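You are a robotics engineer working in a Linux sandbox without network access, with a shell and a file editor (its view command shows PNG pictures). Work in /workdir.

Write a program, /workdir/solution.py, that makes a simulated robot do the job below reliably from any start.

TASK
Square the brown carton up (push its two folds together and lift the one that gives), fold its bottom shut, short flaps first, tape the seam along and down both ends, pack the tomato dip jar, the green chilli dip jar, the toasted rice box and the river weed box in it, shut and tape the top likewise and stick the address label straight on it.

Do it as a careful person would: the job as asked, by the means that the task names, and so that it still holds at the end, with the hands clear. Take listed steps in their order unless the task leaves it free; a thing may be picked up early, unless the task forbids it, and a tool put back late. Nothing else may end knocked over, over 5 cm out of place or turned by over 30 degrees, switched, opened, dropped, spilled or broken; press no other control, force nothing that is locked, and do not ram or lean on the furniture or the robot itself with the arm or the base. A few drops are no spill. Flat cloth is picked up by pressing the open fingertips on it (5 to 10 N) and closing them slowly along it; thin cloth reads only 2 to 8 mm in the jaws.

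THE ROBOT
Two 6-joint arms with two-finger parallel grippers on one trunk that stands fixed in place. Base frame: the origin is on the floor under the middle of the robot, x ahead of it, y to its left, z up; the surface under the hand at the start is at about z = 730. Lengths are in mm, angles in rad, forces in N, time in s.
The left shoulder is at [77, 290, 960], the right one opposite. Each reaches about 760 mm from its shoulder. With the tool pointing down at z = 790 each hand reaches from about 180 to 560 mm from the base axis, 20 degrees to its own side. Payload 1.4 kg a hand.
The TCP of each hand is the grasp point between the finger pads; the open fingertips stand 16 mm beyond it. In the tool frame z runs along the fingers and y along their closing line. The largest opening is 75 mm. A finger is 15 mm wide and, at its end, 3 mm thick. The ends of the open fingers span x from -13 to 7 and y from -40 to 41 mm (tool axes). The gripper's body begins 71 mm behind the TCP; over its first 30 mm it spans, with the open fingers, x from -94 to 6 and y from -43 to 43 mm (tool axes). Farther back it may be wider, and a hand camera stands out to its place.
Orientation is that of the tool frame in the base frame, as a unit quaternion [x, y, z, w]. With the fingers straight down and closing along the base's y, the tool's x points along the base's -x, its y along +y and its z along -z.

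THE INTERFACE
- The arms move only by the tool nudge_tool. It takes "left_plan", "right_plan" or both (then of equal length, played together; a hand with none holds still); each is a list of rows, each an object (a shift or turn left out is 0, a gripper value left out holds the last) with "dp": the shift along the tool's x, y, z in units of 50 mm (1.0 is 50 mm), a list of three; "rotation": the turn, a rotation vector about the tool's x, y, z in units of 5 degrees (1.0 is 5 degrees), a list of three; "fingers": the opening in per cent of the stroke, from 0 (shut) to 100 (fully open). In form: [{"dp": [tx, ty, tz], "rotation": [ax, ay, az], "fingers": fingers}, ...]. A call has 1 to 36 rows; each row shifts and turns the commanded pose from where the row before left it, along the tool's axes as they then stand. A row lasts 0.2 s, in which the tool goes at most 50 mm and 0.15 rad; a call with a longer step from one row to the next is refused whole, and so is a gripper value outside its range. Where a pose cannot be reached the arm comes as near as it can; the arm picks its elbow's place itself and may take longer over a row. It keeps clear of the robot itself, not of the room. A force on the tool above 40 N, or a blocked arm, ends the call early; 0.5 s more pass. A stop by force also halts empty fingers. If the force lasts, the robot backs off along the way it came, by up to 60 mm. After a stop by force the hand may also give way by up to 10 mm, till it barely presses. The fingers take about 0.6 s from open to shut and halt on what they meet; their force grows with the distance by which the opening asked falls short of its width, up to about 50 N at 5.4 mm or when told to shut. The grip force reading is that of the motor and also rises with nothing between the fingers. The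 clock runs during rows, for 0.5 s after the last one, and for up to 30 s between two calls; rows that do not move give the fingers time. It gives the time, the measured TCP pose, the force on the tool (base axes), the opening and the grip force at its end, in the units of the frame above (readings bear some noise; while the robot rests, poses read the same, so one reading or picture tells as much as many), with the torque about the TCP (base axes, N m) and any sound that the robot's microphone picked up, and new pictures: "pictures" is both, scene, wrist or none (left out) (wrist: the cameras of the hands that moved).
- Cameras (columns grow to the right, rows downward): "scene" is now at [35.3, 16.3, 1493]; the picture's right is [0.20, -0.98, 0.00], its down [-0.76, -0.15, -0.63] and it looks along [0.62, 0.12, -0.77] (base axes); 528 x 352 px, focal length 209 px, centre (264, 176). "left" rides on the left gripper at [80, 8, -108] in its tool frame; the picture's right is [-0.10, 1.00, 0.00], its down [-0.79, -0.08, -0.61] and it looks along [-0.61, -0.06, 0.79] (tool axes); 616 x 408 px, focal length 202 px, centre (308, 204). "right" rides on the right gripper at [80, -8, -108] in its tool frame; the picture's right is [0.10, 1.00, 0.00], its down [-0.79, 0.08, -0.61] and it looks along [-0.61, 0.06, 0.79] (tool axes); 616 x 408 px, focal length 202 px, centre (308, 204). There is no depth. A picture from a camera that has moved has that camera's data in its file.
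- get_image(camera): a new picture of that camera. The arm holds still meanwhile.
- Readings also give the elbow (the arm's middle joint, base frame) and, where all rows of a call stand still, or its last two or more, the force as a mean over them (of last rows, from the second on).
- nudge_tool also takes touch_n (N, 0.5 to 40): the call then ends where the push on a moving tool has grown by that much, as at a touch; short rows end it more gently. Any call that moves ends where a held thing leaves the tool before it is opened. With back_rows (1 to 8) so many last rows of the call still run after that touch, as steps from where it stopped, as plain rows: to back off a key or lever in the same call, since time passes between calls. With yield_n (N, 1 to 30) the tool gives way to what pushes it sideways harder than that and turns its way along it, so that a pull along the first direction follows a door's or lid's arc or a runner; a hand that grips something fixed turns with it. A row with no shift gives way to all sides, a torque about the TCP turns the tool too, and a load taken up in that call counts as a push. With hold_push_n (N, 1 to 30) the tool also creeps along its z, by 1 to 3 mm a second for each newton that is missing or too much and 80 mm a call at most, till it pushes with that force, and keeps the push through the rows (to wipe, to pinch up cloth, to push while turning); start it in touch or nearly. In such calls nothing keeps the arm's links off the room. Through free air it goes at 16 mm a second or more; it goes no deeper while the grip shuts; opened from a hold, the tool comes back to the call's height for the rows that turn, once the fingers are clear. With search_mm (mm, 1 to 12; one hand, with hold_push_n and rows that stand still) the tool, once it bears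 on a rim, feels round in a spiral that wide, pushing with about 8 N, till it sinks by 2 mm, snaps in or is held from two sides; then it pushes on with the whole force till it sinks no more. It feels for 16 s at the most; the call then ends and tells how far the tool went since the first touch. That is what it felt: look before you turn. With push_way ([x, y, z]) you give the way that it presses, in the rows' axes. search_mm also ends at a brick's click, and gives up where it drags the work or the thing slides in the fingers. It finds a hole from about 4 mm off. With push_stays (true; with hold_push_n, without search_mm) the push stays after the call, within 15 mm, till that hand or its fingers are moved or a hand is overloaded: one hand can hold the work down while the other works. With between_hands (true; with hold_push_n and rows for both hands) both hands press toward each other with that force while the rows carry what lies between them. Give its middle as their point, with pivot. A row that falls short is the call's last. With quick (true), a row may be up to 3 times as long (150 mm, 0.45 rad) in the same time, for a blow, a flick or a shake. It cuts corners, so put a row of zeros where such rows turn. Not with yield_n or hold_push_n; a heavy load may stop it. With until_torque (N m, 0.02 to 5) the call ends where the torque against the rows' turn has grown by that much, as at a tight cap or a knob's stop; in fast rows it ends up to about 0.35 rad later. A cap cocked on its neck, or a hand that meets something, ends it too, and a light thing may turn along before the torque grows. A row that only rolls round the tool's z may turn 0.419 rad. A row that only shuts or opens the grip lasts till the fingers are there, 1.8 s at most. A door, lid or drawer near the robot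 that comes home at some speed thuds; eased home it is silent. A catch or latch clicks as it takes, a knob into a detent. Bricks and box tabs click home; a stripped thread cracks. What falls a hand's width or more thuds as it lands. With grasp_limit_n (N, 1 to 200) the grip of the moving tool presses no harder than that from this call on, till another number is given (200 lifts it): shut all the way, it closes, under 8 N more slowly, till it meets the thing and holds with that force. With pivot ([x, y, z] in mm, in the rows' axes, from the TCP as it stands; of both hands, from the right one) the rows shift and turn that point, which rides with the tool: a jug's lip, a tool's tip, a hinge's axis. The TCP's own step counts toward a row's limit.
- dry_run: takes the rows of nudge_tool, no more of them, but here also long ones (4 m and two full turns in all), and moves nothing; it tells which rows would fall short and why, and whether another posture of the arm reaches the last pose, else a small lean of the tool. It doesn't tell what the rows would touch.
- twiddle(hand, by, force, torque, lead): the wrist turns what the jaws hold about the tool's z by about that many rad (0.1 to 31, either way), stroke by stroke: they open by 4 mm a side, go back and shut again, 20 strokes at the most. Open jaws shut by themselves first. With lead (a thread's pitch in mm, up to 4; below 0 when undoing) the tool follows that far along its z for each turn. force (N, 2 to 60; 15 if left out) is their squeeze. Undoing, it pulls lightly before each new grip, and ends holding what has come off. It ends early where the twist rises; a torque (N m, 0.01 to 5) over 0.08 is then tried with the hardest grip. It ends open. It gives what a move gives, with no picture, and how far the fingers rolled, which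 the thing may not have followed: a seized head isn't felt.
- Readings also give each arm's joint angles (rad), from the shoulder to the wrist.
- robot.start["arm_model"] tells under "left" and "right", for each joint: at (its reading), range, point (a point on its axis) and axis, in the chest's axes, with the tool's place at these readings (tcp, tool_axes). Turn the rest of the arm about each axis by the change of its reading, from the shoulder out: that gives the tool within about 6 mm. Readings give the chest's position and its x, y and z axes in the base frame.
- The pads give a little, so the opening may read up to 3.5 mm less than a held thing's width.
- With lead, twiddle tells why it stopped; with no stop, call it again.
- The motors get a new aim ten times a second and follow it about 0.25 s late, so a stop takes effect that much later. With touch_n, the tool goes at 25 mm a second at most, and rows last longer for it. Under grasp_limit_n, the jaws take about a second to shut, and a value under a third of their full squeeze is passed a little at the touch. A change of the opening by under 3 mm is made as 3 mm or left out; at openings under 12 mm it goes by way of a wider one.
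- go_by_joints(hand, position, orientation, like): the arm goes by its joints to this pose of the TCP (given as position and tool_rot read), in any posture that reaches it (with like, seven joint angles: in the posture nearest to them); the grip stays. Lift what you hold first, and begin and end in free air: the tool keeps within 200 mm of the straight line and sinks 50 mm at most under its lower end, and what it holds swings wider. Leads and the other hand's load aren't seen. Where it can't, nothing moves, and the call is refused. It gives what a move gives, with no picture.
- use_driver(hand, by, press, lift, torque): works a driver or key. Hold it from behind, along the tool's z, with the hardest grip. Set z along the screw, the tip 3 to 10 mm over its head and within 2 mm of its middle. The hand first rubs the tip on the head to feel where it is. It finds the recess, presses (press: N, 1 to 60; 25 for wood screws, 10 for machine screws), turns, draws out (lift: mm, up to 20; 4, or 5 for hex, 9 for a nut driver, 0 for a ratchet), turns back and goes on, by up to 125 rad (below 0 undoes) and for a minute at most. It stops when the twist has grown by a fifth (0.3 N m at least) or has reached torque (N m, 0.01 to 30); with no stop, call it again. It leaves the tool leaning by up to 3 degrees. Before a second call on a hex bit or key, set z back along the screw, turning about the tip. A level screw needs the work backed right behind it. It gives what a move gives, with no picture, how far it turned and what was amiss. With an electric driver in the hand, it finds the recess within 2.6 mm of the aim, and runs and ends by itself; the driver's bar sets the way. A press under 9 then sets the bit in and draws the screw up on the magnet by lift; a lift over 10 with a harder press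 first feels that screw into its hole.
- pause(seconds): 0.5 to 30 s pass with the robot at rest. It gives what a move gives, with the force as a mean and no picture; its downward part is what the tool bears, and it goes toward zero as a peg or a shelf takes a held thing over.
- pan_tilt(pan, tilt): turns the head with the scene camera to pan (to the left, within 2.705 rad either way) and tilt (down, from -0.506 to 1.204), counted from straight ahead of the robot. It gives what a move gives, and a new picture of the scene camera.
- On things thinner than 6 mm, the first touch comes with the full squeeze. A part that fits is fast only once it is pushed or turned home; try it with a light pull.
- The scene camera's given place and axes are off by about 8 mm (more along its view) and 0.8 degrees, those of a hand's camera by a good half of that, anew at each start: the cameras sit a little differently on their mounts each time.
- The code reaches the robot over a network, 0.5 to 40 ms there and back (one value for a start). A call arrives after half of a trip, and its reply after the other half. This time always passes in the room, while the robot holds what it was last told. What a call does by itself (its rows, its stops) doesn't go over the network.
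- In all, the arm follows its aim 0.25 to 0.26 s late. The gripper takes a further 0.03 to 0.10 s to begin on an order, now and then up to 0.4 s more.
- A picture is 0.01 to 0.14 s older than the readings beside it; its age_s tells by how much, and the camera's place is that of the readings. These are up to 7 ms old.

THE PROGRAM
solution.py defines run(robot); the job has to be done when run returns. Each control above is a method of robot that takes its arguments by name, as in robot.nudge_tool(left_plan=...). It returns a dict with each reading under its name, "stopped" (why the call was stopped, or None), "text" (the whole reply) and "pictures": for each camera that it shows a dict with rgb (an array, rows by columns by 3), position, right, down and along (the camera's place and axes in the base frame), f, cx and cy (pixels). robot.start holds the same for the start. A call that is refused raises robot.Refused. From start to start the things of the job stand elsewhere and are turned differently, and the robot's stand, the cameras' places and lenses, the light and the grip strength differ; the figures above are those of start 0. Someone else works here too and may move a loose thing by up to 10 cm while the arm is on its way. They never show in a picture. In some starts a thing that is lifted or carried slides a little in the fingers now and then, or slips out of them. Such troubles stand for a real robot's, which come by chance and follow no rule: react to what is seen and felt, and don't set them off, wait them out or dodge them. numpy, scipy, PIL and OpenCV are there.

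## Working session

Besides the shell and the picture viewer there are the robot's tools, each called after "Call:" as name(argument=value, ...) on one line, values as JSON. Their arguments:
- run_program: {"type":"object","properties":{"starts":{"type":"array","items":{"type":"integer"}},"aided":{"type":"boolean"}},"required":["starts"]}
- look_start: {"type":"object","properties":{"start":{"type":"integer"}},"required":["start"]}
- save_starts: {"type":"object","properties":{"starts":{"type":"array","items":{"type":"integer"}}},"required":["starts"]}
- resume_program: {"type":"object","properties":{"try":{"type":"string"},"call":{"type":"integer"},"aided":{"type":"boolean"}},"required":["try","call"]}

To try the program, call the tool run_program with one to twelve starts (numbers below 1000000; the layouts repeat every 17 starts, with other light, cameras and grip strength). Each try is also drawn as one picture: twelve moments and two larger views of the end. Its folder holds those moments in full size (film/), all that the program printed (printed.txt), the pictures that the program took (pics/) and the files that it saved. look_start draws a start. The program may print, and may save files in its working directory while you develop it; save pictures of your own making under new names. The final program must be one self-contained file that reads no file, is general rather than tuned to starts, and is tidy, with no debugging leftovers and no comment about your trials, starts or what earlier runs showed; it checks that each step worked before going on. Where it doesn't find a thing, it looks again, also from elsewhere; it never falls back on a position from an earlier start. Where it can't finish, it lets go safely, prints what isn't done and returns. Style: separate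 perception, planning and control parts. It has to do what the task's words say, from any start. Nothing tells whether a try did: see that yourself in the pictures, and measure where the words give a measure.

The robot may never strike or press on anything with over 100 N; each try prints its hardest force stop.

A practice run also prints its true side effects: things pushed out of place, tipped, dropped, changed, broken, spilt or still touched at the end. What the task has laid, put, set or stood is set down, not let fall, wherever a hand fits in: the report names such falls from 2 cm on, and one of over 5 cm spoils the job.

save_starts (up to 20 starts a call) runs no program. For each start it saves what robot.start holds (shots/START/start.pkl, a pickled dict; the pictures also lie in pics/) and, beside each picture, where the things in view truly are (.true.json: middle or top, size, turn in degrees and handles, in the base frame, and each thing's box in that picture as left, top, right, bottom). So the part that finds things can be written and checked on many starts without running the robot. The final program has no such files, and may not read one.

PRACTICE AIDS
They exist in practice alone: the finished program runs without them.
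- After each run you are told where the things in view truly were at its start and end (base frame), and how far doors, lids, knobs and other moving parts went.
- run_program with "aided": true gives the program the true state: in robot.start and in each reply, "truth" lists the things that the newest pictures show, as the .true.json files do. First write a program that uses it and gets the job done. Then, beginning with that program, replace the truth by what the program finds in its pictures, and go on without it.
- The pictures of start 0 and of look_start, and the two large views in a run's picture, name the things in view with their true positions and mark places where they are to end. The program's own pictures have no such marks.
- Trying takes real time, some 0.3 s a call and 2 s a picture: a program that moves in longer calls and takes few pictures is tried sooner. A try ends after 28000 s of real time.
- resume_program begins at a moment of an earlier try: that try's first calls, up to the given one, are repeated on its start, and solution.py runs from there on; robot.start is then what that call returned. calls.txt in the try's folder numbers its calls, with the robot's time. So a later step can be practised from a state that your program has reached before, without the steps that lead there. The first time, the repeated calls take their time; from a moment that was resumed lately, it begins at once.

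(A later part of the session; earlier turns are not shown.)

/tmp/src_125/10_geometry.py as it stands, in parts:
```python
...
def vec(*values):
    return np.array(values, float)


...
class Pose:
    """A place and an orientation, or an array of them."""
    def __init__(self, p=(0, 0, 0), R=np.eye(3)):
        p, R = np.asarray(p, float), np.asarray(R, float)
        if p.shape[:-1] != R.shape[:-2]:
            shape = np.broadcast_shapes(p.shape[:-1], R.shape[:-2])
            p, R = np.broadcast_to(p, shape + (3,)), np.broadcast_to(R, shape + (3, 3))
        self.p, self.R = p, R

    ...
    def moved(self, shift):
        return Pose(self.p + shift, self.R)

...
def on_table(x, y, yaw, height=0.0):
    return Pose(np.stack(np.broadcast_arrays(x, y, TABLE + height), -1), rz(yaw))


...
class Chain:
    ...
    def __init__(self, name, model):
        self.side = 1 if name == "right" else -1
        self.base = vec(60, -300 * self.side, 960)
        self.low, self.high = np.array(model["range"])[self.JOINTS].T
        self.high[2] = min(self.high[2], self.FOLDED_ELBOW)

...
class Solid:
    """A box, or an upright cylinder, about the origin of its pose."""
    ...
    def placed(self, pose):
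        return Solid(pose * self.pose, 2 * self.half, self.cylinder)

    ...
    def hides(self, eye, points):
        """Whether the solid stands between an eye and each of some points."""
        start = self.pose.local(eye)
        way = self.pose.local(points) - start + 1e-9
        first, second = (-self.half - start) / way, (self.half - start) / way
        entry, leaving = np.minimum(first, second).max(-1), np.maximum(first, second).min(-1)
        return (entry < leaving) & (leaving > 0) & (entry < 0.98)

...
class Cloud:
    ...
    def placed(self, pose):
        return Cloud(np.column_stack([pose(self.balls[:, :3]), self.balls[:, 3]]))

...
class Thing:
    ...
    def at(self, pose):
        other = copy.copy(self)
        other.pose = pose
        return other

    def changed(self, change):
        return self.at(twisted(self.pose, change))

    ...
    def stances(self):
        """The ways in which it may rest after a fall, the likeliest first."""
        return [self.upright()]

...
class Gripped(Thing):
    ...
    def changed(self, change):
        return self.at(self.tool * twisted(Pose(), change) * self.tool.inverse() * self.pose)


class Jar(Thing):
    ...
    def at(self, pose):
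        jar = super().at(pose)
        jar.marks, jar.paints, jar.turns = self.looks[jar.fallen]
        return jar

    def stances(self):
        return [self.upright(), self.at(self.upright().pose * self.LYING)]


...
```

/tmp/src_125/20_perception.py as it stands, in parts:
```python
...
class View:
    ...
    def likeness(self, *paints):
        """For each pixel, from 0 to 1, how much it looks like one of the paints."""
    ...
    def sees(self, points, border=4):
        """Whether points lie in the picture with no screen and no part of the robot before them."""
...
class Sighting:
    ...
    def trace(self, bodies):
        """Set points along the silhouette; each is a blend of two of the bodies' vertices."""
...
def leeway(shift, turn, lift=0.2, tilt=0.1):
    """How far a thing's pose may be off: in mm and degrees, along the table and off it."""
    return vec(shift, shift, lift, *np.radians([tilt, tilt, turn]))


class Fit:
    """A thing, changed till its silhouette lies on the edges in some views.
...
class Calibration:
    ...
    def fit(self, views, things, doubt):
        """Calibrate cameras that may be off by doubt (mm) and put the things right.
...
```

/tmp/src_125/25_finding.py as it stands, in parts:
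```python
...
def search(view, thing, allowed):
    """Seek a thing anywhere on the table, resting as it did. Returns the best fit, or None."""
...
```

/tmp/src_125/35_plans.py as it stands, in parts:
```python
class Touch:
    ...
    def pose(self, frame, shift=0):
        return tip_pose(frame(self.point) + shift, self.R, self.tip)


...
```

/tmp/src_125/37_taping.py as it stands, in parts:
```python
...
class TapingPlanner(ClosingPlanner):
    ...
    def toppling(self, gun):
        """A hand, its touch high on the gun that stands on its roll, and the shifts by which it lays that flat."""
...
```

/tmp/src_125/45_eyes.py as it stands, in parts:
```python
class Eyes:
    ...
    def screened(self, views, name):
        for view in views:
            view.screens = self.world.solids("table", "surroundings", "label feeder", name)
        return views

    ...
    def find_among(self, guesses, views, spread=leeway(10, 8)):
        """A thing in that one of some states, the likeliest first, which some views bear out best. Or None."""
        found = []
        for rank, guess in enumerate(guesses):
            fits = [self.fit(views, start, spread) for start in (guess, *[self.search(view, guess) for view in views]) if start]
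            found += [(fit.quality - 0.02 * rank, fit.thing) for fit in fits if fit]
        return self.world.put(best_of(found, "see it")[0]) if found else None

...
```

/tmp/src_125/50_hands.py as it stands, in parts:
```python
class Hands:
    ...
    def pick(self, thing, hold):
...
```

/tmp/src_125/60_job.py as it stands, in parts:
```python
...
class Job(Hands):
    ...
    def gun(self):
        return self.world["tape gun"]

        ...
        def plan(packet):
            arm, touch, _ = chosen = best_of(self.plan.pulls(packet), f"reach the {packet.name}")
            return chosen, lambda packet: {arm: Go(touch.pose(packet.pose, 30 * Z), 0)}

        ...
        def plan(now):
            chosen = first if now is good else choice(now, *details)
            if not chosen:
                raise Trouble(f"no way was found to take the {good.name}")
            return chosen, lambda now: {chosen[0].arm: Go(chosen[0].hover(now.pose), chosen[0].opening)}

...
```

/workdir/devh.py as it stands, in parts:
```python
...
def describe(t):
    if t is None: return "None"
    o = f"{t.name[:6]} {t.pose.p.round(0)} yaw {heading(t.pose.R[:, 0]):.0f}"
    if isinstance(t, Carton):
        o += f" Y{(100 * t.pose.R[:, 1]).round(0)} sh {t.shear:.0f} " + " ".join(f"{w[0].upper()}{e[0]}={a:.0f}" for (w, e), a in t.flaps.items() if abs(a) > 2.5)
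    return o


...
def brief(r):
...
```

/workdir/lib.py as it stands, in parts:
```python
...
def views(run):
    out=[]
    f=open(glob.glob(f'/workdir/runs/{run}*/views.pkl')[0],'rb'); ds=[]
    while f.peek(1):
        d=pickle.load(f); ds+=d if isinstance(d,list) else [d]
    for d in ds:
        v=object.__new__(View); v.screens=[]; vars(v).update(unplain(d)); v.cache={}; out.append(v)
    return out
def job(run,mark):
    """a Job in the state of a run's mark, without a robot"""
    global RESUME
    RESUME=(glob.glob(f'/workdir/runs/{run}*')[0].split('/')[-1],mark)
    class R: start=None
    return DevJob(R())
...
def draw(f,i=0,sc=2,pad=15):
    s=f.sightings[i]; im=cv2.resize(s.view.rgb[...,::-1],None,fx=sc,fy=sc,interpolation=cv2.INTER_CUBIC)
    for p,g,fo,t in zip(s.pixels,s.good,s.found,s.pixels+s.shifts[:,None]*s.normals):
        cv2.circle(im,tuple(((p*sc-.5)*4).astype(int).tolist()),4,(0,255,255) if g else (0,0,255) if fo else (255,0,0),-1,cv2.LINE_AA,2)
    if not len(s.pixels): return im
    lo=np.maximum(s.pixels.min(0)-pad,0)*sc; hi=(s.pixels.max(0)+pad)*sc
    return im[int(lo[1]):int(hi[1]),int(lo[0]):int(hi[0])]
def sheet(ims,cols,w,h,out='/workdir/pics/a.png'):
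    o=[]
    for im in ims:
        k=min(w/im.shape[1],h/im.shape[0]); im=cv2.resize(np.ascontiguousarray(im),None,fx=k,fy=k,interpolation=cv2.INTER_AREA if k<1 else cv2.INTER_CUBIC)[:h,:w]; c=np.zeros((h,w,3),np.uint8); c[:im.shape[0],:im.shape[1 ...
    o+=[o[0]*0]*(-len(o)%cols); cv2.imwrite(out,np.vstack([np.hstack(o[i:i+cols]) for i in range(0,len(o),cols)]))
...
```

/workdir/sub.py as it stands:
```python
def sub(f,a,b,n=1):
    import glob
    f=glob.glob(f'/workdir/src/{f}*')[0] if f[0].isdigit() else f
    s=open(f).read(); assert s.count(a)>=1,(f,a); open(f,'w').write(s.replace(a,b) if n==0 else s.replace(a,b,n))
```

View /workdir/pics/a.png

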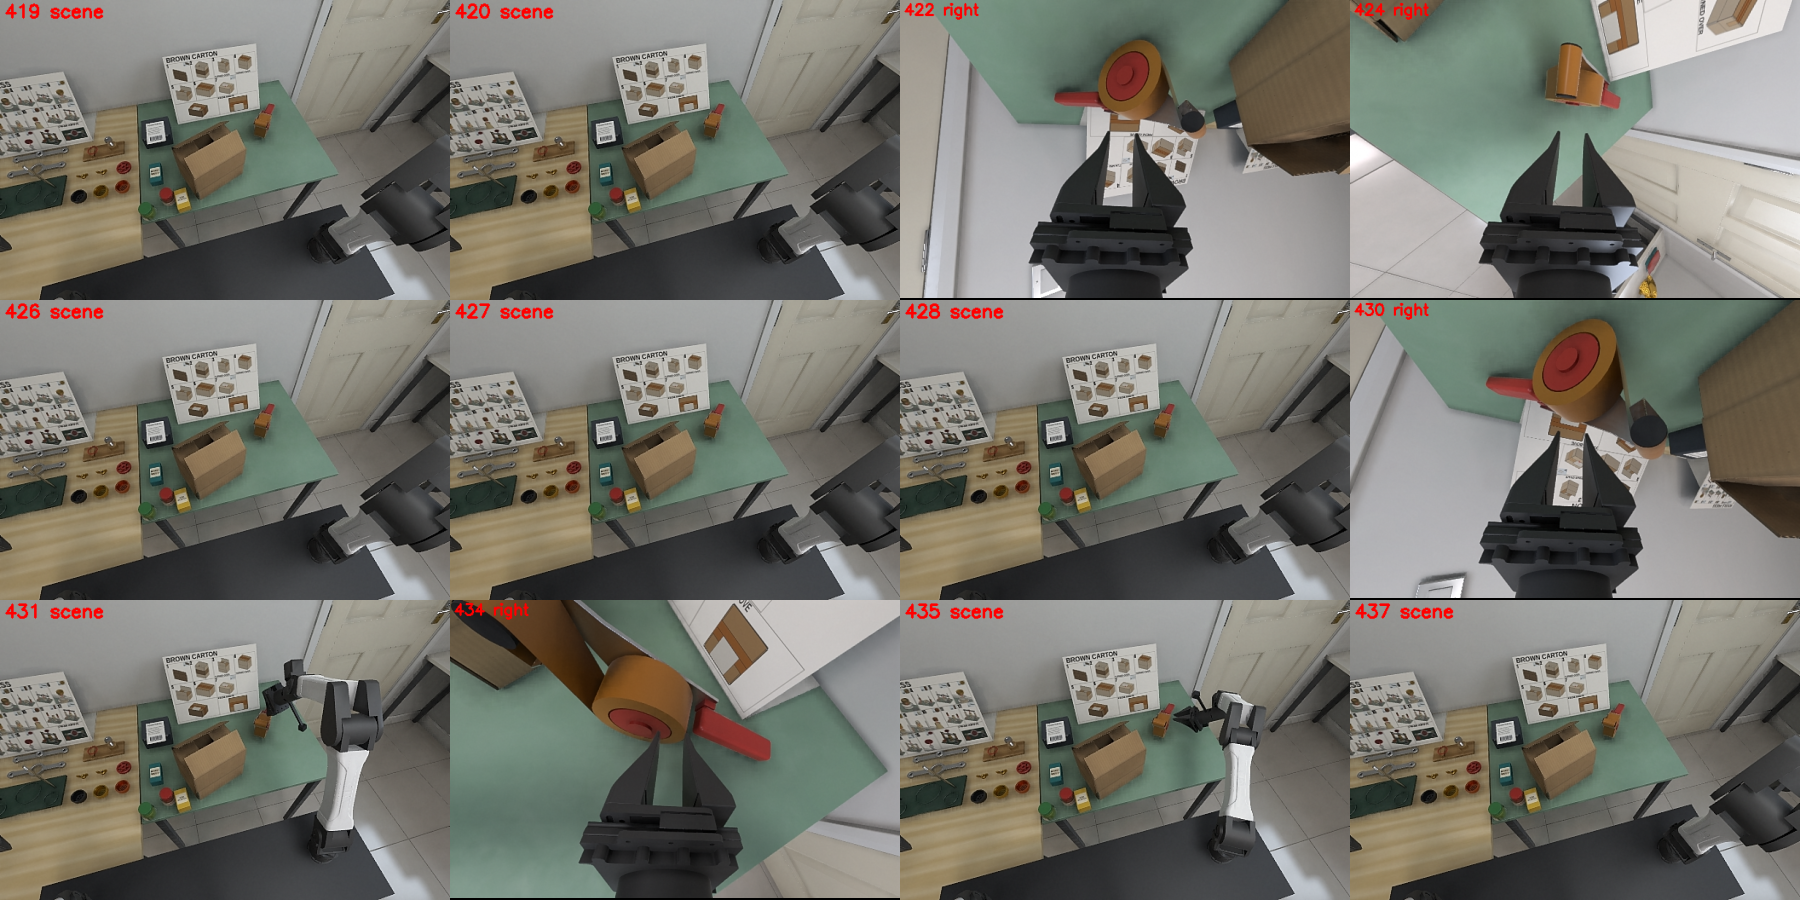

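```bash
cd /workdir && export OMP_NUM_THREADS=1 OPENBLAS_NUM_THREADS=1 && sed -n 1,260p src/20_perception.py
```

```text
# ======================================================================
# Perception: pictures, silhouettes and calibration
# ======================================================================

# The middle and the half width of each paint, in log(red / green) and log(blue / green).
PAINTS = {"table": (-0.20, -0.15, 0.12, 0.11), "card": (0.24, -0.40, 0.16, 0.27),
          "tape": (0.48, -0.90, 0.19, 0.36), "red": (1.15, -0.12, 0.50, 0.30),
          "green": (-0.65, -0.55, 0.35, 0.24), "yellow": (0.16, -1.10, 0.15, 0.48),
          "teal": (-0.90, 0.00, 0.46, 0.17), "white": (0.00, -0.04, 0.13, 0.16),
          "rust": (0.48, -0.30, 0.32, 0.32), "olive": (-0.16, -0.60, 0.16, 0.34), "cream": (0.06, -0.14, 0.13, 0.13)}


class View:
    """One picture, with the camera's pose (x right, y down, z ahead)."""

    def __init__(self, name, picture):
        self.name, self.rgb = name, np.asarray(picture["rgb"])
        self.f, self.centre = picture["f"], vec(picture["cx"], picture["cy"])
        R = np.array([picture["right"], picture["down"], picture["along"]], float).T
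        self.given = Pose(picture["position"], Rotation.from_matrix(R).as_matrix())
        self.pose, self.q, self.opening = self.given, None, None
        self.cast, self.table_level = np.zeros(2), 135.0
        self.blockers, self.screens = np.zeros((0, 4)), []
        self.cache = {}

    def project(self, points, pose=None):
        local = (pose or self.pose).local(points)
        depth = local[..., 2]
        return local[..., :2] / np.maximum(depth, 8)[..., None] * self.f + self.centre, depth

    def at_height(self, pixels, z):
        flat = (np.asarray(pixels, float) - self.centre) / self.f
        rays = np.concatenate([flat, np.ones_like(flat[..., :1])], -1) @ self.pose.R.T
        return self.pose.p + rays * ((z - self.pose.p[2]) / np.minimum(rays[..., 2:], -1e-3))

    @staticmethod
    def sample(image, pixels, outside=np.nan):
        return map_coordinates(image, [pixels[..., 1] - 0.5, pixels[..., 0] - 0.5], order=1, cval=outside)

    def colours(self):
        if "colours" not in self.cache:
            self.cache["colours"] = cv2.GaussianBlur(self.rgb.astype(np.float32), (0, 0), 0.6)
        return self.cache["colours"]

    def chroma(self):
        logs = np.log(self.colours() + 4)
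        return logs[..., [0, 2]] - logs[..., 1:2] - self.cast

    def likeness(self, *paints):
        """For each pixel, from 0 to 1, how much it looks like one of the paints."""
        for paint in set(paints) - set(self.cache):
            off = (((self.chroma() - PAINTS[paint][:2]) / PAINTS[paint][2:]) ** 2).sum(-1)
            self.cache[paint] = (1 / (1 + off ** 3)).astype(np.float32)
            if paint == "white":
                self.cache[paint] *= np.clip(self.colours()[..., 1] / self.table_level * 3 - 2.2, 0, 1)
        return np.maximum.reduce([self.cache[paint] for paint in paints])

    def balance(self):
        """The camera's colour cast and its brightness, as the green table shows them."""
        chroma, level = self.chroma() - PAINTS["table"][:2], self.colours()[..., 1]
        cast = np.zeros(2)
        for width in (0.13, 0.08, 0.06):
            table = (norm(chroma - cast) < width) & (level > 60)
            if table.sum() < 400:
                return self.cast, self.table_level
            cast = np.median(chroma[table], 0)
        return self.cast + cast, float(np.median(level[table]))

    def sees(self, points, border=4):
        """Whether points lie in the picture with no screen and no part of the robot before them."""
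        pixels, depth = self.project(points)
        free = (depth > 25) & (np.abs(pixels - self.centre) < self.centre - border).all(-1)
        rays, balls = points - self.pose.p, self.blockers[:, :3] - self.pose.p
        free &= self.pose.p[0] + rays[..., 0] * np.clip(
            (self.pose.p[2] - PLATE_TOP) / np.maximum(-rays[..., 2], 1), 0, 1) > PLATE_FRONT + 4
        for screen in self.screens:
            free &= ~screen.hides(self.pose.p, points)
        along = unit(rays) @ balls.T
        aside = np.sqrt(np.maximum((balls ** 2).sum(1) - along ** 2, 0))
        hidden = (aside < self.blockers[:, 3] + 2) & (along > 0) & (along < norm(rays)[..., None] + 5)
        return free & ~hidden[..., norm(balls) > self.blockers[:, 3] + 15].any(-1)

    def share(self, points, *paints):
        """The part of some points that shows a paint, and the part of them that is in sight."""
        seen = self.sees(points)
        values = self.sample(self.likeness(*paints), self.project(points[seen])[0], 0)
        return (float((values > 0.5).mean()) if seen.any() else 0.0), float(seen.mean())


def flap_showing(views, carton, key, angles):
    """For a flap at each of some angles, the part of it that stands out from the rest and shows card, less the part that does not."""
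    x, y = grid(np.linspace(-0.45, 0.45, 9) * carton.wall(key[0])[1], range(8, 75, 9))
    frames = carton.flap(*key, np.asarray(angles, float))
    points, total = frames[:, None](np.column_stack([x, y, 0 * x])), 0
    rest = [Solid(carton.pose * panel.pose, 2 * panel.half + 3) for other, panel in carton.panels().items() if other != key]
    for view in views:
        free = view.sees(points) & ~np.any([panel.hides(view.pose.p, 3 * points - 2 * view.pose.p) for panel in rest], 0)
        card = 2 * view.sample(view.likeness(*carton.paints), view.project(points)[0], 0.5) - 1
        total += (free * card).mean(1) * np.abs((frames.R[:, :, 2] * unit(frames.p - view.pose.p)).sum(1))
    return total


def misjudged_flaps(views, carton):
    """Better angles for those flaps that do not show where they are thought to be."""
    angles, better = np.arange(-60.0, 91, 5), {}
    for key, angle in carton.flaps.items():
        if key[1] not in carton.taped:
            thought, *others = flap_showing(views, carton, key, [angle, *angles])
            best = np.argmax(others - np.abs(angles - angle) / 1000)
            if others[best] > thought + 0.25 and abs(angles[best] - angle) > 12 and max(others[best], -thought) > 0.2:
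                better[key] = angles[best]
    return better


def derivative(function, values, h=1e-4):
    """The derivatives of an array function, one for each value along the first axis."""
    at = function(values)
    return np.array([(function(values + h * e) - at) / h for e in np.eye(len(values))]).reshape(-1, *at.shape)


class Sighting:
    """The outer silhouette of some convex bodies in one view, and the edges found near it."""

    def __init__(self, view, pose, bodies, paints, reach):
        self.view, self.pose = view, pose
        self.trace(bodies)
        self.pixels, depth = view.project(self.points, pose)
        self.scale = view.f / np.maximum(depth, 25)
        self.shifts, self.found = np.zeros(len(depth)), np.zeros(len(depth), bool)
        self.good = self.found
        if len(depth):
            self.seek(paints, np.clip(reach * np.median(self.scale), 2, 45))

    def trace(self, bodies):
        """Set points along the silhouette; each is a blend of two of the bodies' vertices."""
        vertices = np.vstack(bodies)
        pixels, depth = self.view.project(vertices, self.pose)
        ends, owners = [], []
        for k, first in enumerate(np.cumsum([0] + [len(body) for body in bodies[:-1]])):
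            hull = first + cv2.convexHull(np.float32(pixels[first:first + len(bodies[k])]), returnPoints=False)[:, 0]
            ends += zip(hull, np.roll(hull, -1))
            owners += [k] * len(hull)
        (a, b), owners = np.array(ends).T, np.array(owners)
        length = norm(pixels[b] - pixels[a]) + 1e-9
        normals = (pixels[b] - pixels[a])[:, ::-1] * (1, -1) / length[:, None]
        step = 2.5 if self.view.name == "scene" else 5.0
        counts = np.minimum(length / step + 0.75, 60).astype(int) * (np.minimum(depth[a], depth[b]) > 8)
        edge = np.repeat(np.arange(len(a)), counts)
        part = (np.arange(len(edge)) - np.repeat(np.cumsum(counts) - counts, counts) + 0.5) / counts[edge]
        blend = np.eye(len(vertices))[a[edge]] * (1 - part[:, None]) + np.eye(len(vertices))[b[edge]] * part[:, None]
        points = blend @ vertices
        outside = self.view.project(points, self.pose)[0] + 2.5 * normals[edge]
        beyond = outside @ normals.T - (pixels[a] * normals).sum(1)
        covered = (np.maximum.reduceat(beyond, np.unique(owners, return_index=True)[1], 1) < 1).any(1)
        keep = ~covered & self.view.sees(points)
        self.blend, self.points, self.normals = blend[keep], points[keep], normals[edge][keep]

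    def seek(self, paints, reach):
        """Find across the silhouette where the paint ends, then the exact place of that edge."""
        offsets = np.arange(-round(reach) - 2, round(reach) + 2.1, 0.5)
        line = self.pixels[:, None] + offsets[:, None] * self.normals[:, None]
        profile = self.view.sample(self.view.likeness(*paints), line)
        steps = np.nan_to_num(profile[:, :-8] + profile[:, 2:-6] - profile[:, 6:-2] - profile[:, 8:]) / 2
        best = np.argmax(steps - 0.2 * np.abs(offsets[4:-4]) / reach, 1)
        rows, window = np.arange(len(best))[:, None], best[:, None] + np.arange(9)
        colours = np.stack([self.view.sample(channel, line[rows, window], 0)
                            for channel in np.moveaxis(self.view.colours(), -1, 0)], -1)
        contrast = colours[:, :1] - colours[:, -1:]
        cover = ((colours - colours[:, -1:]) * contrast).sum(-1) / ((contrast ** 2).sum(-1) + 1e-3)
        self.shifts = offsets[best] + 0.5 * (np.clip(cover, -0.2, 1.2).sum(1) - 0.5)
        self.found = steps[rows[:, 0], best] > 0.4

    def gradients(self, pose, points):
        """How each point's picture moves outward as the point moves in the room."""
        local = pose.local(points)
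        depth = np.maximum(local[:, 2:], 8)
        along = -(self.normals * local[:, :2]).sum(1, keepdims=True) / depth
        return np.hstack([self.normals, along]) * self.view.f / depth @ pose.R.T

    def by_camera(self, pose, points):
        """The same for the camera's shift and turn, both in base axes."""
        gradients = self.gradients(pose, points)
        return np.hstack([-gradients, -cross(points - pose.p, gradients)])


def leeway(shift, turn, lift=0.2, tilt=0.1):
    """How far a thing's pose may be off: in mm and degrees, along the table and off it."""
    return vec(shift, shift, lift, *np.radians([tilt, tilt, turn]))


class Fit:
    """A thing, changed till its silhouette lies on the edges in some views.

    The spread tells how far each of its values may be off, and the reach how far (mm)
    edges are sought at first. Each view's camera may give a little, too."""
    VIEW_SPREAD = leeway(1.0, 0.2, 1.0, 0.2)

    def __init__(self, views, thing, spread, reach, view_spread=VIEW_SPREAD):
        count = len(spread)
        prior = np.diag(1 / np.concatenate([spread, *[view_spread] * len(views)]) ** 2)
        x = np.zeros(len(prior))
        for reach in [*np.geomspace(reach, 4, 2 + int(3 * np.log(reach / 4))), 4]:
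            bodies = thing.changed(x[:count]).bodies()
            motions = derivative(lambda change: np.vstack(thing.changed(change).bodies()), x[:count])
            self.sightings, J = [], []
            for i, view in enumerate(views):
                own = slice(count + 6 * i, count + 6 * i + 6)
                sighting = Sighting(view, twisted(view.pose, x[own]), bodies, thing.paints, reach)
                rows = np.zeros((len(sighting.points), len(x)))
                rows[:, :count] = (sighting.blend @ motions * sighting.gradients(
                    sighting.pose, sighting.points)).sum(-1).T
                rows[:, own] = sighting.by_camera(sighting.pose, sighting.points)
                self.sightings.append(sighting)
                J.append(rows)
            x, errors, self.information = self.solve(x, np.vstack(J), prior, reach)
        self.change, self.cameras = x[:count], x[count:].reshape(-1, 6)
        self.thing = thing.changed(self.change)
        for sighting, own in zip(self.sightings, np.split(errors, np.cumsum([len(rows) for rows in J]))):
            sighting.good = sighting.found & (np.abs(own) < 1 + 1.2 * sighting.scale)
        self.count = sum(sighting.good.sum() for sighting in self.sightings)
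        self.quality = self.count / (len(errors) + 3)

    def solve(self, x, J, prior, reach):
        shifts, found, scale = (np.concatenate([getattr(sighting, name) for sighting in self.sightings])
                                for name in ("shifts", "found", "scale"))
        width = 0.4 + scale * reach / 6
        step = np.zeros(len(x))
        for loose in (4, 2, 1, 1):
            weights = found / (1 + ((J @ step - shifts) / (loose * width)) ** 2) ** 1.5 / (2 * width ** 2)
            information = J.T @ (J * weights[:, None]) + prior
            step = np.linalg.solve(information, J.T @ (weights * shifts) - prior @ x)
        return x + step, J @ step - shifts, information

    def doubt(self):
        """How far each value may still be off."""
        return np.sqrt(np.diag(np.linalg.inv(self.information)))[:len(self.change)]


def shut_fingertip(view, guess):
    """The pixel of the shut fingers' tip, or None."""
    left, top = guess.astype(int) - (22, 22)
    patch = view.rgb[top:top + 56, left:left + 45].astype(np.float32).max(2)
    finger = np.percentile(patch[-6:], 15)
    ground = np.median(patch[:12])
    if ground < finger + 50 or np.percentile(patch[:8], 2) < (ground + finger) / 2:
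        return None
    cover = np.clip((ground - patch) / (ground - finger), 0, 1)
    labels = cv2.connectedComponents((cover > 0.5).astype(np.uint8))[1]
    blob = labels == labels[-1, np.argmax(cv2.blur(cover, (9, 1))[-1])]
    row = np.argmax(blob.any(1))
    if not 6 < row < 42 or blob[row + 8].sum() > 16:
        return None
    columns = np.nonzero(blob[row + 1:row + 7])[1]
    column = int(round(columns.mean()))
    return vec(left + columns.mean() + 0.5, top + row + 2 - cover[row - 2:row + 2, column].sum())


class Calibration:
```

```bash
cd /workdir && sed -n 372,502p src/10_geometry.py
```

```text
    def distance(self, points):
        centres = self.balls[:, :3]
        squares = (points ** 2).sum(-1)[..., None] + (centres ** 2).sum(-1) - 2 * points @ centres.T
        return (np.sqrt(np.maximum(squares, 0)) - self.balls[:, 3]).min(-1)


def block(xs, ys, zs):
    """The box that spans three ranges."""
    low, high = vec(xs, ys, zs).T
    return Solid(Pose((low + high) / 2), high - low)


def distance(solids, points):
    """The distance of each point from the nearest of some solids."""
    flat = np.reshape(points, (-1, 3))
    least = np.full(len(flat), 500.0)
    for rows in (slice(first, first + 6000) for first in range(0, len(flat), 6000)):
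        for solid in solids:
            least[rows] = np.minimum(least[rows], solid.distance(flat[rows]))
    return least.reshape(np.shape(points)[:-1])


class Thing:
    """A rigid thing: the solids that fill it, and those (marks) that show its paints."""
    PRINT, SQUEEZE, GIRTH = 0.0, 200.0, 45.0
    WEIGHT, BALANCE = 0.0, np.zeros(3)
    SLIP = vec(6, 0.5, 6, *np.radians([0.5, 5, 0.5]))

    def __init__(self, name, shape, paints=(), marks=None, turns=range(0, 180, 15)):
        self.name, self.shape, self.paints, self.turns = name, shape, paints, turns
        self.marks, self.pose = marks or shape, on_table(0, 0, 0)

    def at(self, pose):
        other = copy.copy(self)
        other.pose = pose
        return other

    def changed(self, change):
        return self.at(twisted(self.pose, change))

    @property
    def fallen(self):
        return self.pose.R[2, 2] < 0.5

    def upright(self):
        """The thing as it should rest, where it is now."""
        return self.at(on_table(*self.pose.p[:2], heading(self.pose.R[:, 0])))

    def stances(self):
        """The ways in which it may rest after a fall, the likeliest first."""
        return [self.upright()]

    def bodies(self):
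        return [self.pose(mark.vertices()) for mark in self.marks]

    def solids(self):
        return [solid.placed(self.pose) for solid in self.shape]

    def balls(self, frame):
        """Balls that stand in for the thing, in the frame of the hand that carries it."""
        return np.vstack([solid.placed(frame.inverse()).balls(24) for solid in self.solids()])

    def gap(self, solids, poses=None):
        """How far the thing is from some solids, or would be at each of some poses."""
        balls = np.vstack([solid.balls(36) for solid in self.shape])
        poses = self.pose if poses is None else poses[:, None]
        return (distance(solids, poses(balls[:, :3])) - balls[:, 3]).min(-1) - 5


class Gripped(Thing):
    """A thing in a hand. It shifts and turns along the tool's axes."""

    def __init__(self, thing, grip, tool):
        super().__init__(thing.name, thing.shape, thing.paints, thing.marks)
        self.pose, self.tool = tool * grip.inverse(), tool

    def changed(self, change):
        return self.at(self.tool * twisted(Pose(), change) * self.tool.inverse() * self.pose)


class Jar(Thing):
    """A jar. Standing, it is known by its lid; lying, also by its dip and the band round that."""
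    LID, BODY = Solid(Pose((0, 0, 58.5)), (43.5, 43.5, 15), True), Solid(Pose((0, 0, 23)), (49, 49, 42), True)
    LYING = Pose(27 * Z, rx(93))

    def __init__(self, name, lid, dip):
        super().__init__(name, [Solid(Pose((0, 0, 33)), (52, 52, 66), True)], [lid], [self.LID], turns=[0])
        self.looks = {False: (self.marks, self.paints, self.turns),
                      True: ([self.LID, self.BODY], [lid, dip, "cream"], range(0, 360, 15))}

    def at(self, pose):
        jar = super().at(pose)
        jar.marks, jar.paints, jar.turns = self.looks[jar.fallen]
        return jar

    def stances(self):
        return [self.upright(), self.at(self.upright().pose * self.LYING)]


class Packet(Thing):
    """A small box. A white print, so many mm long, parts its paint."""
    PRINT, SQUEEZE, GIRTH = 50.0, 12.0, 42.0

    def __init__(self, name, paint, size):
        middle = Pose((0, 0, size[2] / 2))
        super().__init__(name, [Solid(middle, size)], [paint, "white"], [Solid(middle, vec(*size) - (1, 1.5, 1))])


GOODS = [Jar("tomato dip jar", "red", "rust"), Jar("green chilli dip jar", "green", "olive"),
         Packet("toasted rice box", "yellow", (45, 75, 40)), Packet("river weed box", "teal", (45, 85, 35))]


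class Label(Thing):
    """The address label. Its y runs along it, away from the end that overhangs the feeder."""
    WIDTH, LENGTH, FEEDER_TOP = 76.0, 114.0, 75.0
    GIRTH, GRIPPED, DROOP = 0.0, vec(0, -41, 0), 15.0
    SLIP = vec(6, 2, 6, *np.radians([6, 5, 2]))

    def __init__(self):
        super().__init__("address label", [Solid(Pose(), (self.WIDTH + 1, self.LENGTH + 1, 0.2))], ["white"])
        self.pose = on_table(0, 0, 0, self.FEEDER_TOP)

    def drooping(self, tool):
        """The label as it hangs from the fingers of a tool that has pulled it off the feeder."""
        tilt = np.degrees(np.arcsin(-tool.R[2, 2])) + self.DROOP
        return self.at(Pose(tool(FINGERTIP), rz(heading(self.pose.R[:, 0])) @ rx(-tilt)) * Pose(-self.GRIPPED))

    def feeder(self):
        return Thing("label feeder", [block((-60, 60), (-34, 84), (-self.FEEDER_TOP, 0))]).at(self.pose)
```

```bash
cd /workdir && export OMP_NUM_THREADS=1 OPENBLAS_NUM_THREADS=1 && cat > /tmp/s.py <<'E'
from lib import *
j=job('125_start77','fold1')
V={v.n:v for v in views('125_start77') if 410<=v.n<=440}
vs=[V[422],V[424],V[426]]
g=j.gun.at(on_table(680,-300,100))
for k,s in enumerate(g.stances()):
    print('stance',k,s.pose.R[2].round(2))
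    for v in vs:
        t=time.time(); r=j.eyes.search(v,s); print('  ',v.n,describe(r),round(time.time()-t,1))
        if r:
            f=Fit(j.eyes.screened(vs,'tape gun'),r,leeway(10,8),20); print('     ',describe(f.thing),round(f.quality,2),f.count)
# from the truth
ims=[]
for k in (1,2):
  best=None
  for yaw in range(120,170,10):
    s=j.gun.at(on_table(626,-365,yaw)).stances()[k]
    s=s.at(s.pose.moved((vec(626,-365,0)-s.pose(vec(0,0,29)))*(1,1,0)))
    f=Fit(j.eyes.screened(vs,'tape gun'),s,leeway(10,8),20)
    f=Fit(vs,f.thing,leeway(10,8),20)
    print(k,yaw,describe(f.thing),round(f.quality,2),f.count)
    if best is None or f.quality>best.quality: best=f
  ims+=[draw(best,i,3) for i in range(3)]
f=Fit(vs,best.thing,leeway(10,8,5,8),20); print(describe(f.thing),f.thing.pose.R[2].round(2),np.degrees(np.arctan2(*f.thing.pose.R[2,:2])),f.quality); ims+=[draw(f,i,3) for i in range(3)]
for v in vs: ims.append(np.uint8(np.dstack([v.likeness('red')]*3)*255))
sheet(ims,3,450,300)
E
timeout 200 python - < /tmp/s.py
```

```text
stance 0 [0. 0. 1.]
   422 None 0.1
   424 None 0.1
   426 None 0.0
stance 1 [-0.8 -0.6  0. ]
   422 tape g [ 625. -330.  818.] yaw 144 0.1
      tape g [ 622. -331.  818.] yaw 144 0.34 73
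   424 None 0.0
   426 None 0.1
stance 2 [ 0.4 -0.9  0. ]
   422 tape g [ 644. -343.  778.] yaw 143 0.1
      tape g [ 642. -345.  778.] yaw 144 0.59 102
   424 None 0.1
   426 None 0.1
1 120 tape g [ 622. -332.  818.] yaw 143 0.34 74
1 130 tape g [ 622. -331.  818.] yaw 143 0.34 74
1 140 tape g [ 622. -331.  818.] yaw 143 0.34 74
1 150 tape g [ 622. -331.  818.] yaw 144 0.34 74
1 160 tape g [ 622. -332.  818.] yaw 143 0.34 74
2 120 tape g [ 642. -345.  778.] yaw 144 0.59 102
2 130 tape g [ 642. -345.  778.] yaw 144 0.59 102
2 140 tape g [ 642. -345.  778.] yaw 144 0.59 102
2 150 tape g [ 642. -345.  778.] yaw 144 0.59 102
2 160 tape g [ 642. -344.  778.] yaw 144 0.59 102
tape g [ 642. -345.  779.] yaw 144 [ 0.4 -0.9 -0. ] 158.3779369720934 0.5804597701149425
```

View /workdir/pics/a.png

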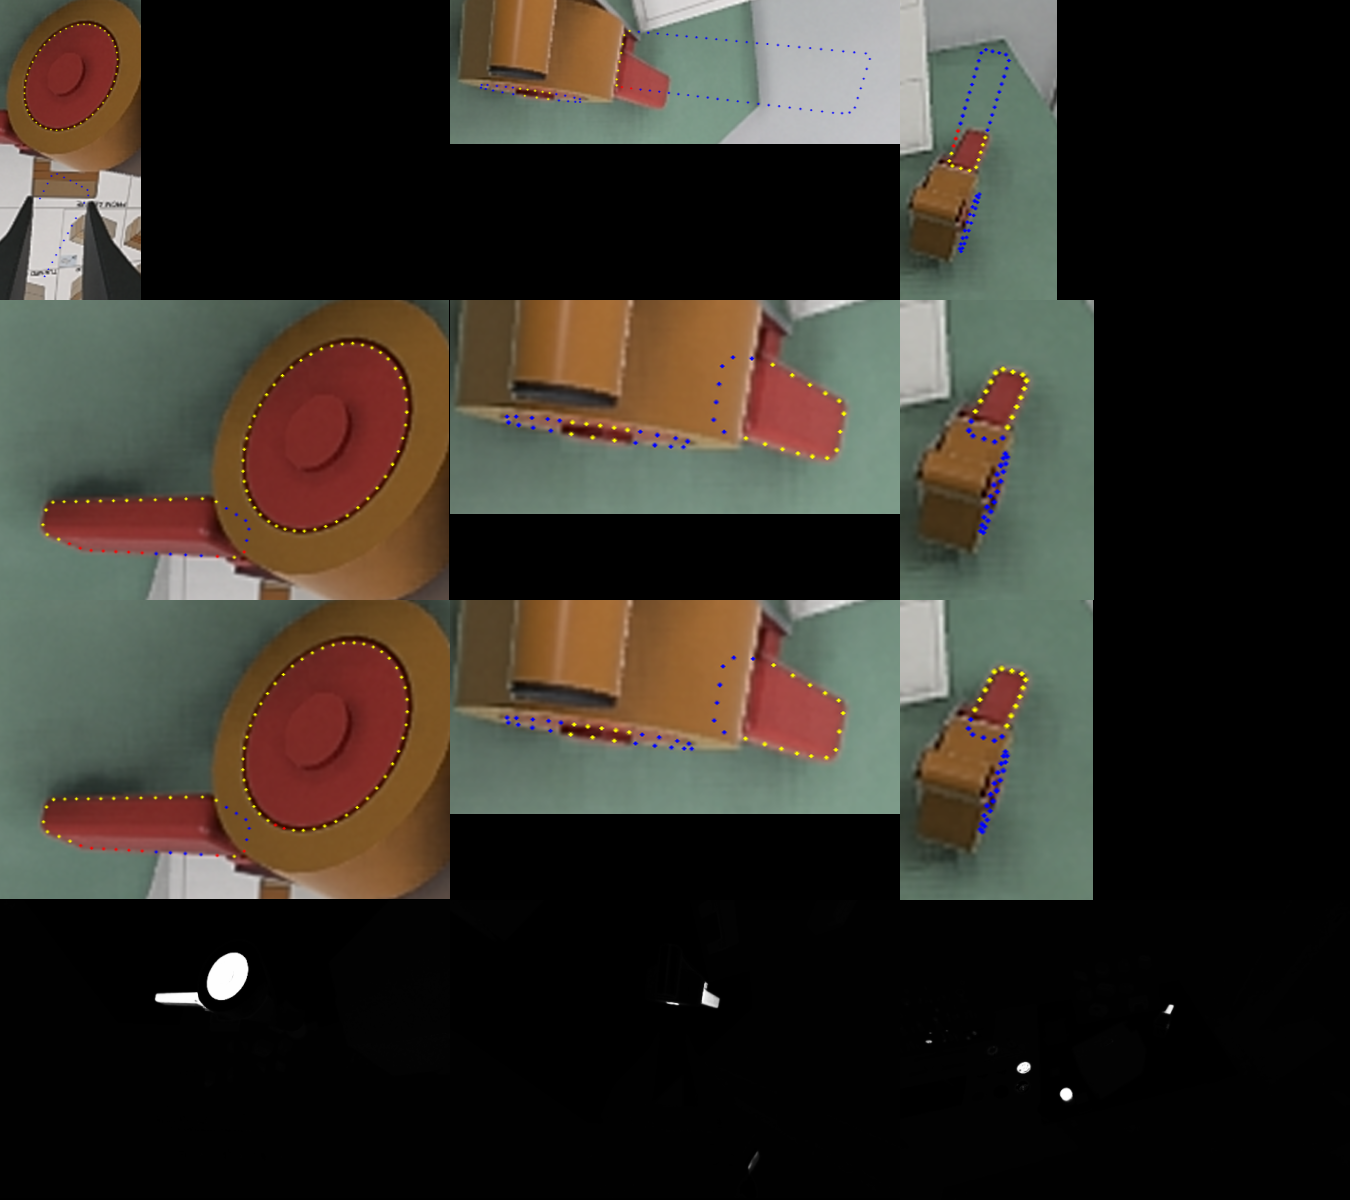

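```bash
cd /workdir && export OMP_NUM_THREADS=1 OPENBLAS_NUM_THREADS=1 && cat sub.py && cat > /tmp/e.py <<'E'
from sub import sub
sub('10','''    """A rigid thing: the solids that fill it, and those (marks) that show its paints."""
    PRINT, SQUEEZE, GIRTH = 0.0, 200.0, 45.0
''','''    """A rigid thing: the solids that fill it, those (marks) that show its paints, and those that may cover these."""
    PRINT, SQUEEZE, GIRTH, COVERS = 0.0, 200.0, 45.0, ()
''')
sub('10','''    ROLL, HANDLE = vec(38, 10, 29), vec(-86.5, -17, 29)
''','''    ROLL, HANDLE = vec(38, 10, 29), vec(-86.5, -17, 29)
    COVERS = [Solid(Pose(ROLL - Z), (100, 100, 46), True)]
''')
sub('20','''    def __init__(self, view, pose, bodies, paints, reach):
        self.view, self.pose = view, pose
        self.trace(bodies)
''','''    def __init__(self, view, pose, bodies, paints, reach, covers=()):
        self.view, self.pose = view, pose
        self.trace(bodies, covers)
''')
sub('20','def trace(self, bodies):','def trace(self, bodies, covers):')
sub('20','''        keep = ~covered & self.view.sees(points)
        self.blend, self.points, self.normals = blend[keep], points[keep], normals[edge][keep]
''','''        keep = ~covered & self.view.sees(points)
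        for cover in covers:
            keep &= ~cover.hides(self.pose.p, points)
        self.blend, self.points, self.normals, self.owners = blend[keep], points[keep], normals[edge][keep], owners[edge][keep]
''')
sub('20','''            bodies = thing.changed(x[:count]).bodies()
''','''            now = thing.changed(x[:count])
            bodies, covers = now.bodies(), [cover.placed(now.pose) for cover in thing.COVERS]
''')
sub('20','bodies, thing.paints, reach)\n                rows','bodies, thing.paints, reach, covers)\n                rows')
sub('20','''        self.quality = self.count / (len(errors) + 3)
''','''        self.quality = self.count / (len(errors) + 3)
        if isinstance(thing, Gun):
            self.quality = min(self.quality, 2 * self.support(0), 2 * self.support(1))

    def support(self, body):
        """About the part of one body's silhouette that lies on edges; 1 if none of it is in sight."""
        good = np.concatenate([sighting.good[sighting.owners == body] for sighting in self.sightings])
        return (good.sum() + 3) / (len(good) + 3)
''')
sub('63','''        self.gun_home = self.gun_home or gun.pose
        self.pick(gun, hold)
''','''        self.pick(gun, hold)
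        self.gun_home = self.gun_home or gun.pose
''')
E
python /tmp/e.py; grep -n "Sighting(" src/*.py; grep -nE "find|AMONG|!!|==|plan gun" runs/125_start53/log.txt | grep -vE "carton" | cut -c1-200 | head -30
cat > /tmp/s.py <<'E'
from lib import *
j=job('125_start77','fold1')
V={v.n:v for v in views('125_start77') if 410<=v.n<=440}
vs=[V[422],V[424],V[426]]
g=j.gun.at(on_table(680,-300,100))
t=time.time(); r=j.eyes.find_among(g.stances(),vs); print(describe(r),r.pose.R[2],time.time()-t)
for w in ([V[422]],[V[424]],[V[426]],vs,[V[430]],[V[434]]):
    f=Fit(j.eyes.screened(w,'tape gun'),r,leeway(10,8),20); print(describe(f.thing),round(f.quality,2),f.count)
print(brief(j.plan.toppling(r)))
E
timeout 200 python - < /tmp/s.py
```

```text
def sub(f,a,b,n=1):
    import glob
    f=glob.glob(f'/workdir/src/{f}*')[0] if f[0].isdigit() else f
    s=open(f).read(); assert s.count(a)>=1,(f,a); open(f,'w').write(s.replace(a,b) if n==0 else s.replace(a,b,n))
src/20_perception.py:213:                sighting = Sighting(view, twisted(view.pose, x[own]), bodies, thing.paints, reach, covers)
28:[59] find [] None | moved None | TRUE [([208.0, -338.0, 759.0], -38.0, 0)]
31:[62] find [] None | moved None | TRUE [([208.0, -338.0, 759.0], -38.0, 0)]
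33:[65] find ['right'] tape g [ 276. -372.  730.] yaw 138 | moved [-16. -11.   0.] | TRUE [([208.0, -338.0, 759.0], -38.0, 0)]
37:[67] == survey
43:[72] find ['right'] tomato [558. 136. 730.] yaw -5 | moved [ 2. -1.  0.] | TRUE [([557.0, 136.0, 763.0], 172.0, 0)]
61:[90] find ['right'] tomato [ 611. -138.  730.] yaw -5 | moved [-5. -2. -0.] | TRUE [([613.0, -137.0, 763.0], 172.0, 0)]
64:[93] find ['right'] None | moved None | TRUE [([502.0, 207.0, 763.0], -170.0, 0)]
66:[95] find [] green  [500. 208. 730.] yaw -4 | moved [-0. -0.  0.] | TRUE [([502.0, 207.0, 763.0], -170.0, 0)]
84:[114] find ['right'] None | moved None | TRUE [([575.0, -202.0, 763.0], -170.0, 0)]
86:[116] find [] green  [ 572. -199.  730.] yaw -4 | moved [-3.  2. -0.] | TRUE [([575.0, -202.0, 763.0], -170.0, 0)]
89:[119] find ['left'] toaste [471.  64. 730.] yaw 50 | moved [-8. -8.  0.] | TRUE [([475.0, 62.0, 750.0], 50.0, 0)]
103:[133] find ['left'] toaste [508. 223. 730.] yaw 53 | moved [ 1.  0. -0.] | TRUE [([514.0, 220.0, 750.0], 53.0, 0)]
107:[136] find ['right'] river  [586.  35. 730.] yaw 131 | moved [-1. -2. -0.] | TRUE [([588.0, 36.0, 747.0], -48.0, 0)]
124:[153] find ['right'] river  [ 314. -512.  730.] yaw 133 | moved [ 3. -1.  0.] | TRUE [([319.0, -510.0, 747.0], -47.0, 0)]
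164:[198] find ['right'] tomato [ 609. -137.  730.] yaw -5 | moved [-2.  1. -0.] | TRUE [([613.0, -137.0, 763.0], 172.0, 0)]
182:[216] find ['right'] tomato [260.  -0. 730.] yaw 53 | moved [ 5. 12.  0.] | TRUE [([262.0, -6.0, 763.0], -127.0, 0)]
185:[219] find ['right'] green  [ 574. -201.  730.] yaw -4 | moved [ 2. -2. -0.] | TRUE [([575.0, -202.0, 763.0], -170.0, 0)]
202:[237] find ['right'] green  [234. -76. 730.] yaw -64 | moved [0. 1. 0.] | TRUE [([236.0, -78.0, 763.0], 130.0, 0)]
258:[303] == square
278:[324] find ['right'] river  [ 315. -512.  730.] yaw 133 | moved [ 0. -0.  0.] | TRUE [([319.0, -510.0, 747.0], -47.0, 0)]
292:[338] find ['right'] river  [ 447. -306.  730.] yaw -137 | moved [-1.  1.  0.] | TRUE [([450.0, -307.0, 747.0], 43.0, 0)]
306:[353] == up1
402:[458] == fold1
424:[485] find ['right'] None | moved None | TRUE [([208.0, -338.0, 759.0], -38.0, 0)]
426:[487] find [] None | moved None | TRUE [([208.0, -338.0, 759.0], -38.0, 0)]
428:[490] find ['right'] tape g [ 275. -372.  730.] yaw 137 | moved [-2.  0.  0.] | TRUE [([208.0, -338.0, 759.0], -38.0, 0)]
440:[501] !! tape1 Trouble('the grip missed the tape gun') tape:3368 take_gun:3324 pick:2781
450:[515] AMONG tape g [ 204. -340.  730.] yaw -37 [-0.  0.  1.] [ 0. -0.  1.] TRUE [([208.0, -338.0, 759.0], -38.0, 0)]
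452:[515] plan gun_haul 1.5s Touch([38. 10. 57.] z[   0.    0. -100.] x[-50.  87.   0.]) <[ 329. -465.  730.] x[ 80. -60.   0.] z[ -0.   0. 100.]>
454:[517] find ['right'] tape g [ 205. -340.  730.] yaw -36 | moved [ 1. -0. -0.] | TRUE [([208.0, -338.0, 759.0], -38.0, 0)]
tape g [ 642. -345.  778.] yaw 144 [ 0.4 -0.9  0. ] 0.695176362991333
tape g [ 644. -344.  778.] yaw 143 0.83 65
tape g [ 642. -346.  778.] yaw 144 0.49 19
tape g [ 642. -345.  778.] yaw 144 0.26 11
tape g [ 642. -345.  778.] yaw 144 0.65 94
tape g [ 642. -343.  778.] yaw 143 0.85 71
tape g [ 645. -341.  778.] yaw 142 0.94 89
<lib.Arm object at 0x7f8c97eb5f90> Touch([ 51.6 -25.5  56. ] z[ 44.  66. -61.] x[-65.  70.  28.]) [-17.8 -24.2   0. ] [ 0.  0. -0.] [14.8 20.1 12. ] [36.7 50.  14. ]
```

```bash
cd /workdir && export OMP_NUM_THREADS=1 OPENBLAS_NUM_THREADS=1 && cat > /tmp/e.py <<'E'
from sub import sub
sub('45','fit.quality > 0.6 and fit.count > 10','fit.quality > 0.6 - 0.12 * thing.fallen and fit.count > 10')
E
python /tmp/e.py; cat > /tmp/s.py <<'E'
from lib import *
j=job('125_start53','survey')
V={v.n:v for v in views('125_start53') if 55<=v.n<=70 or 480<v.n<520}
print([(n,v.name) for n,v in V.items()])
g=j.gun; tr=g.at(on_table(204,-340,-37)); ims=[]
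for n,v in V.items():
    if n in (59,61,64,65,484,489,490,517):
        s=j.eyes.search(v,g)
        fs=[Fit(j.eyes.screened([v],'tape gun'),t,leeway(10,6),20) for t in (g,tr)]
        print(n,v.name,'search',describe(s),[(round(f.quality,2),f.count) for f in fs]); ims+=[draw(fs[0],0,2,60),draw(fs[1],0,2,60)]
sheet(ims,4,400,260)
E
timeout 200 python - < /tmp/s.py
```

```text
[(55, 'left'), (57, 'scene'), (58, 'scene'), (59, 'scene'), (62, 'scene'), (64, 'right'), (65, 'scene'), (68, 'scene'), (69, 'scene'), (484, 'right'), (485, 'scene'), (487, 'scene'), (489, 'right'), (490, 'scene'), (508, 'scene'), (509, 'scene'), (511, 'right'), (513, 'right'), (515, 'scene'), (517, 'right')]
59 scene search None [(np.float64(0.19), np.int64(29)), (np.float64(0.91), np.int64(29))]
64 right search tape g [ 204. -340.  730.] yaw -37 [(np.float64(0.14), np.int64(60)), (np.float64(0.87), np.int64(72))]
65 scene search tape g [ 276. -374.  730.] yaw 132 [(np.float64(0.75), np.int64(28)), (np.float64(0.91), np.int64(29))]
484 right search None [(np.float64(0.09), np.int64(30)), (np.float64(0.64), np.int64(27))]
489 right search tape g [ 202. -338.  730.] yaw -37 [(np.float64(0.26), np.int64(49)), (np.float64(0.85), np.int64(77))]
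490 scene search tape g [ 278. -370.  730.] yaw 139 [(np.float64(0.55), np.int64(28)), (np.float64(0.9), np.int64(28))]
517 right search None [(np.float64(0.6), np.int64(55)), (np.float64(0.81), np.int64(85))]
```

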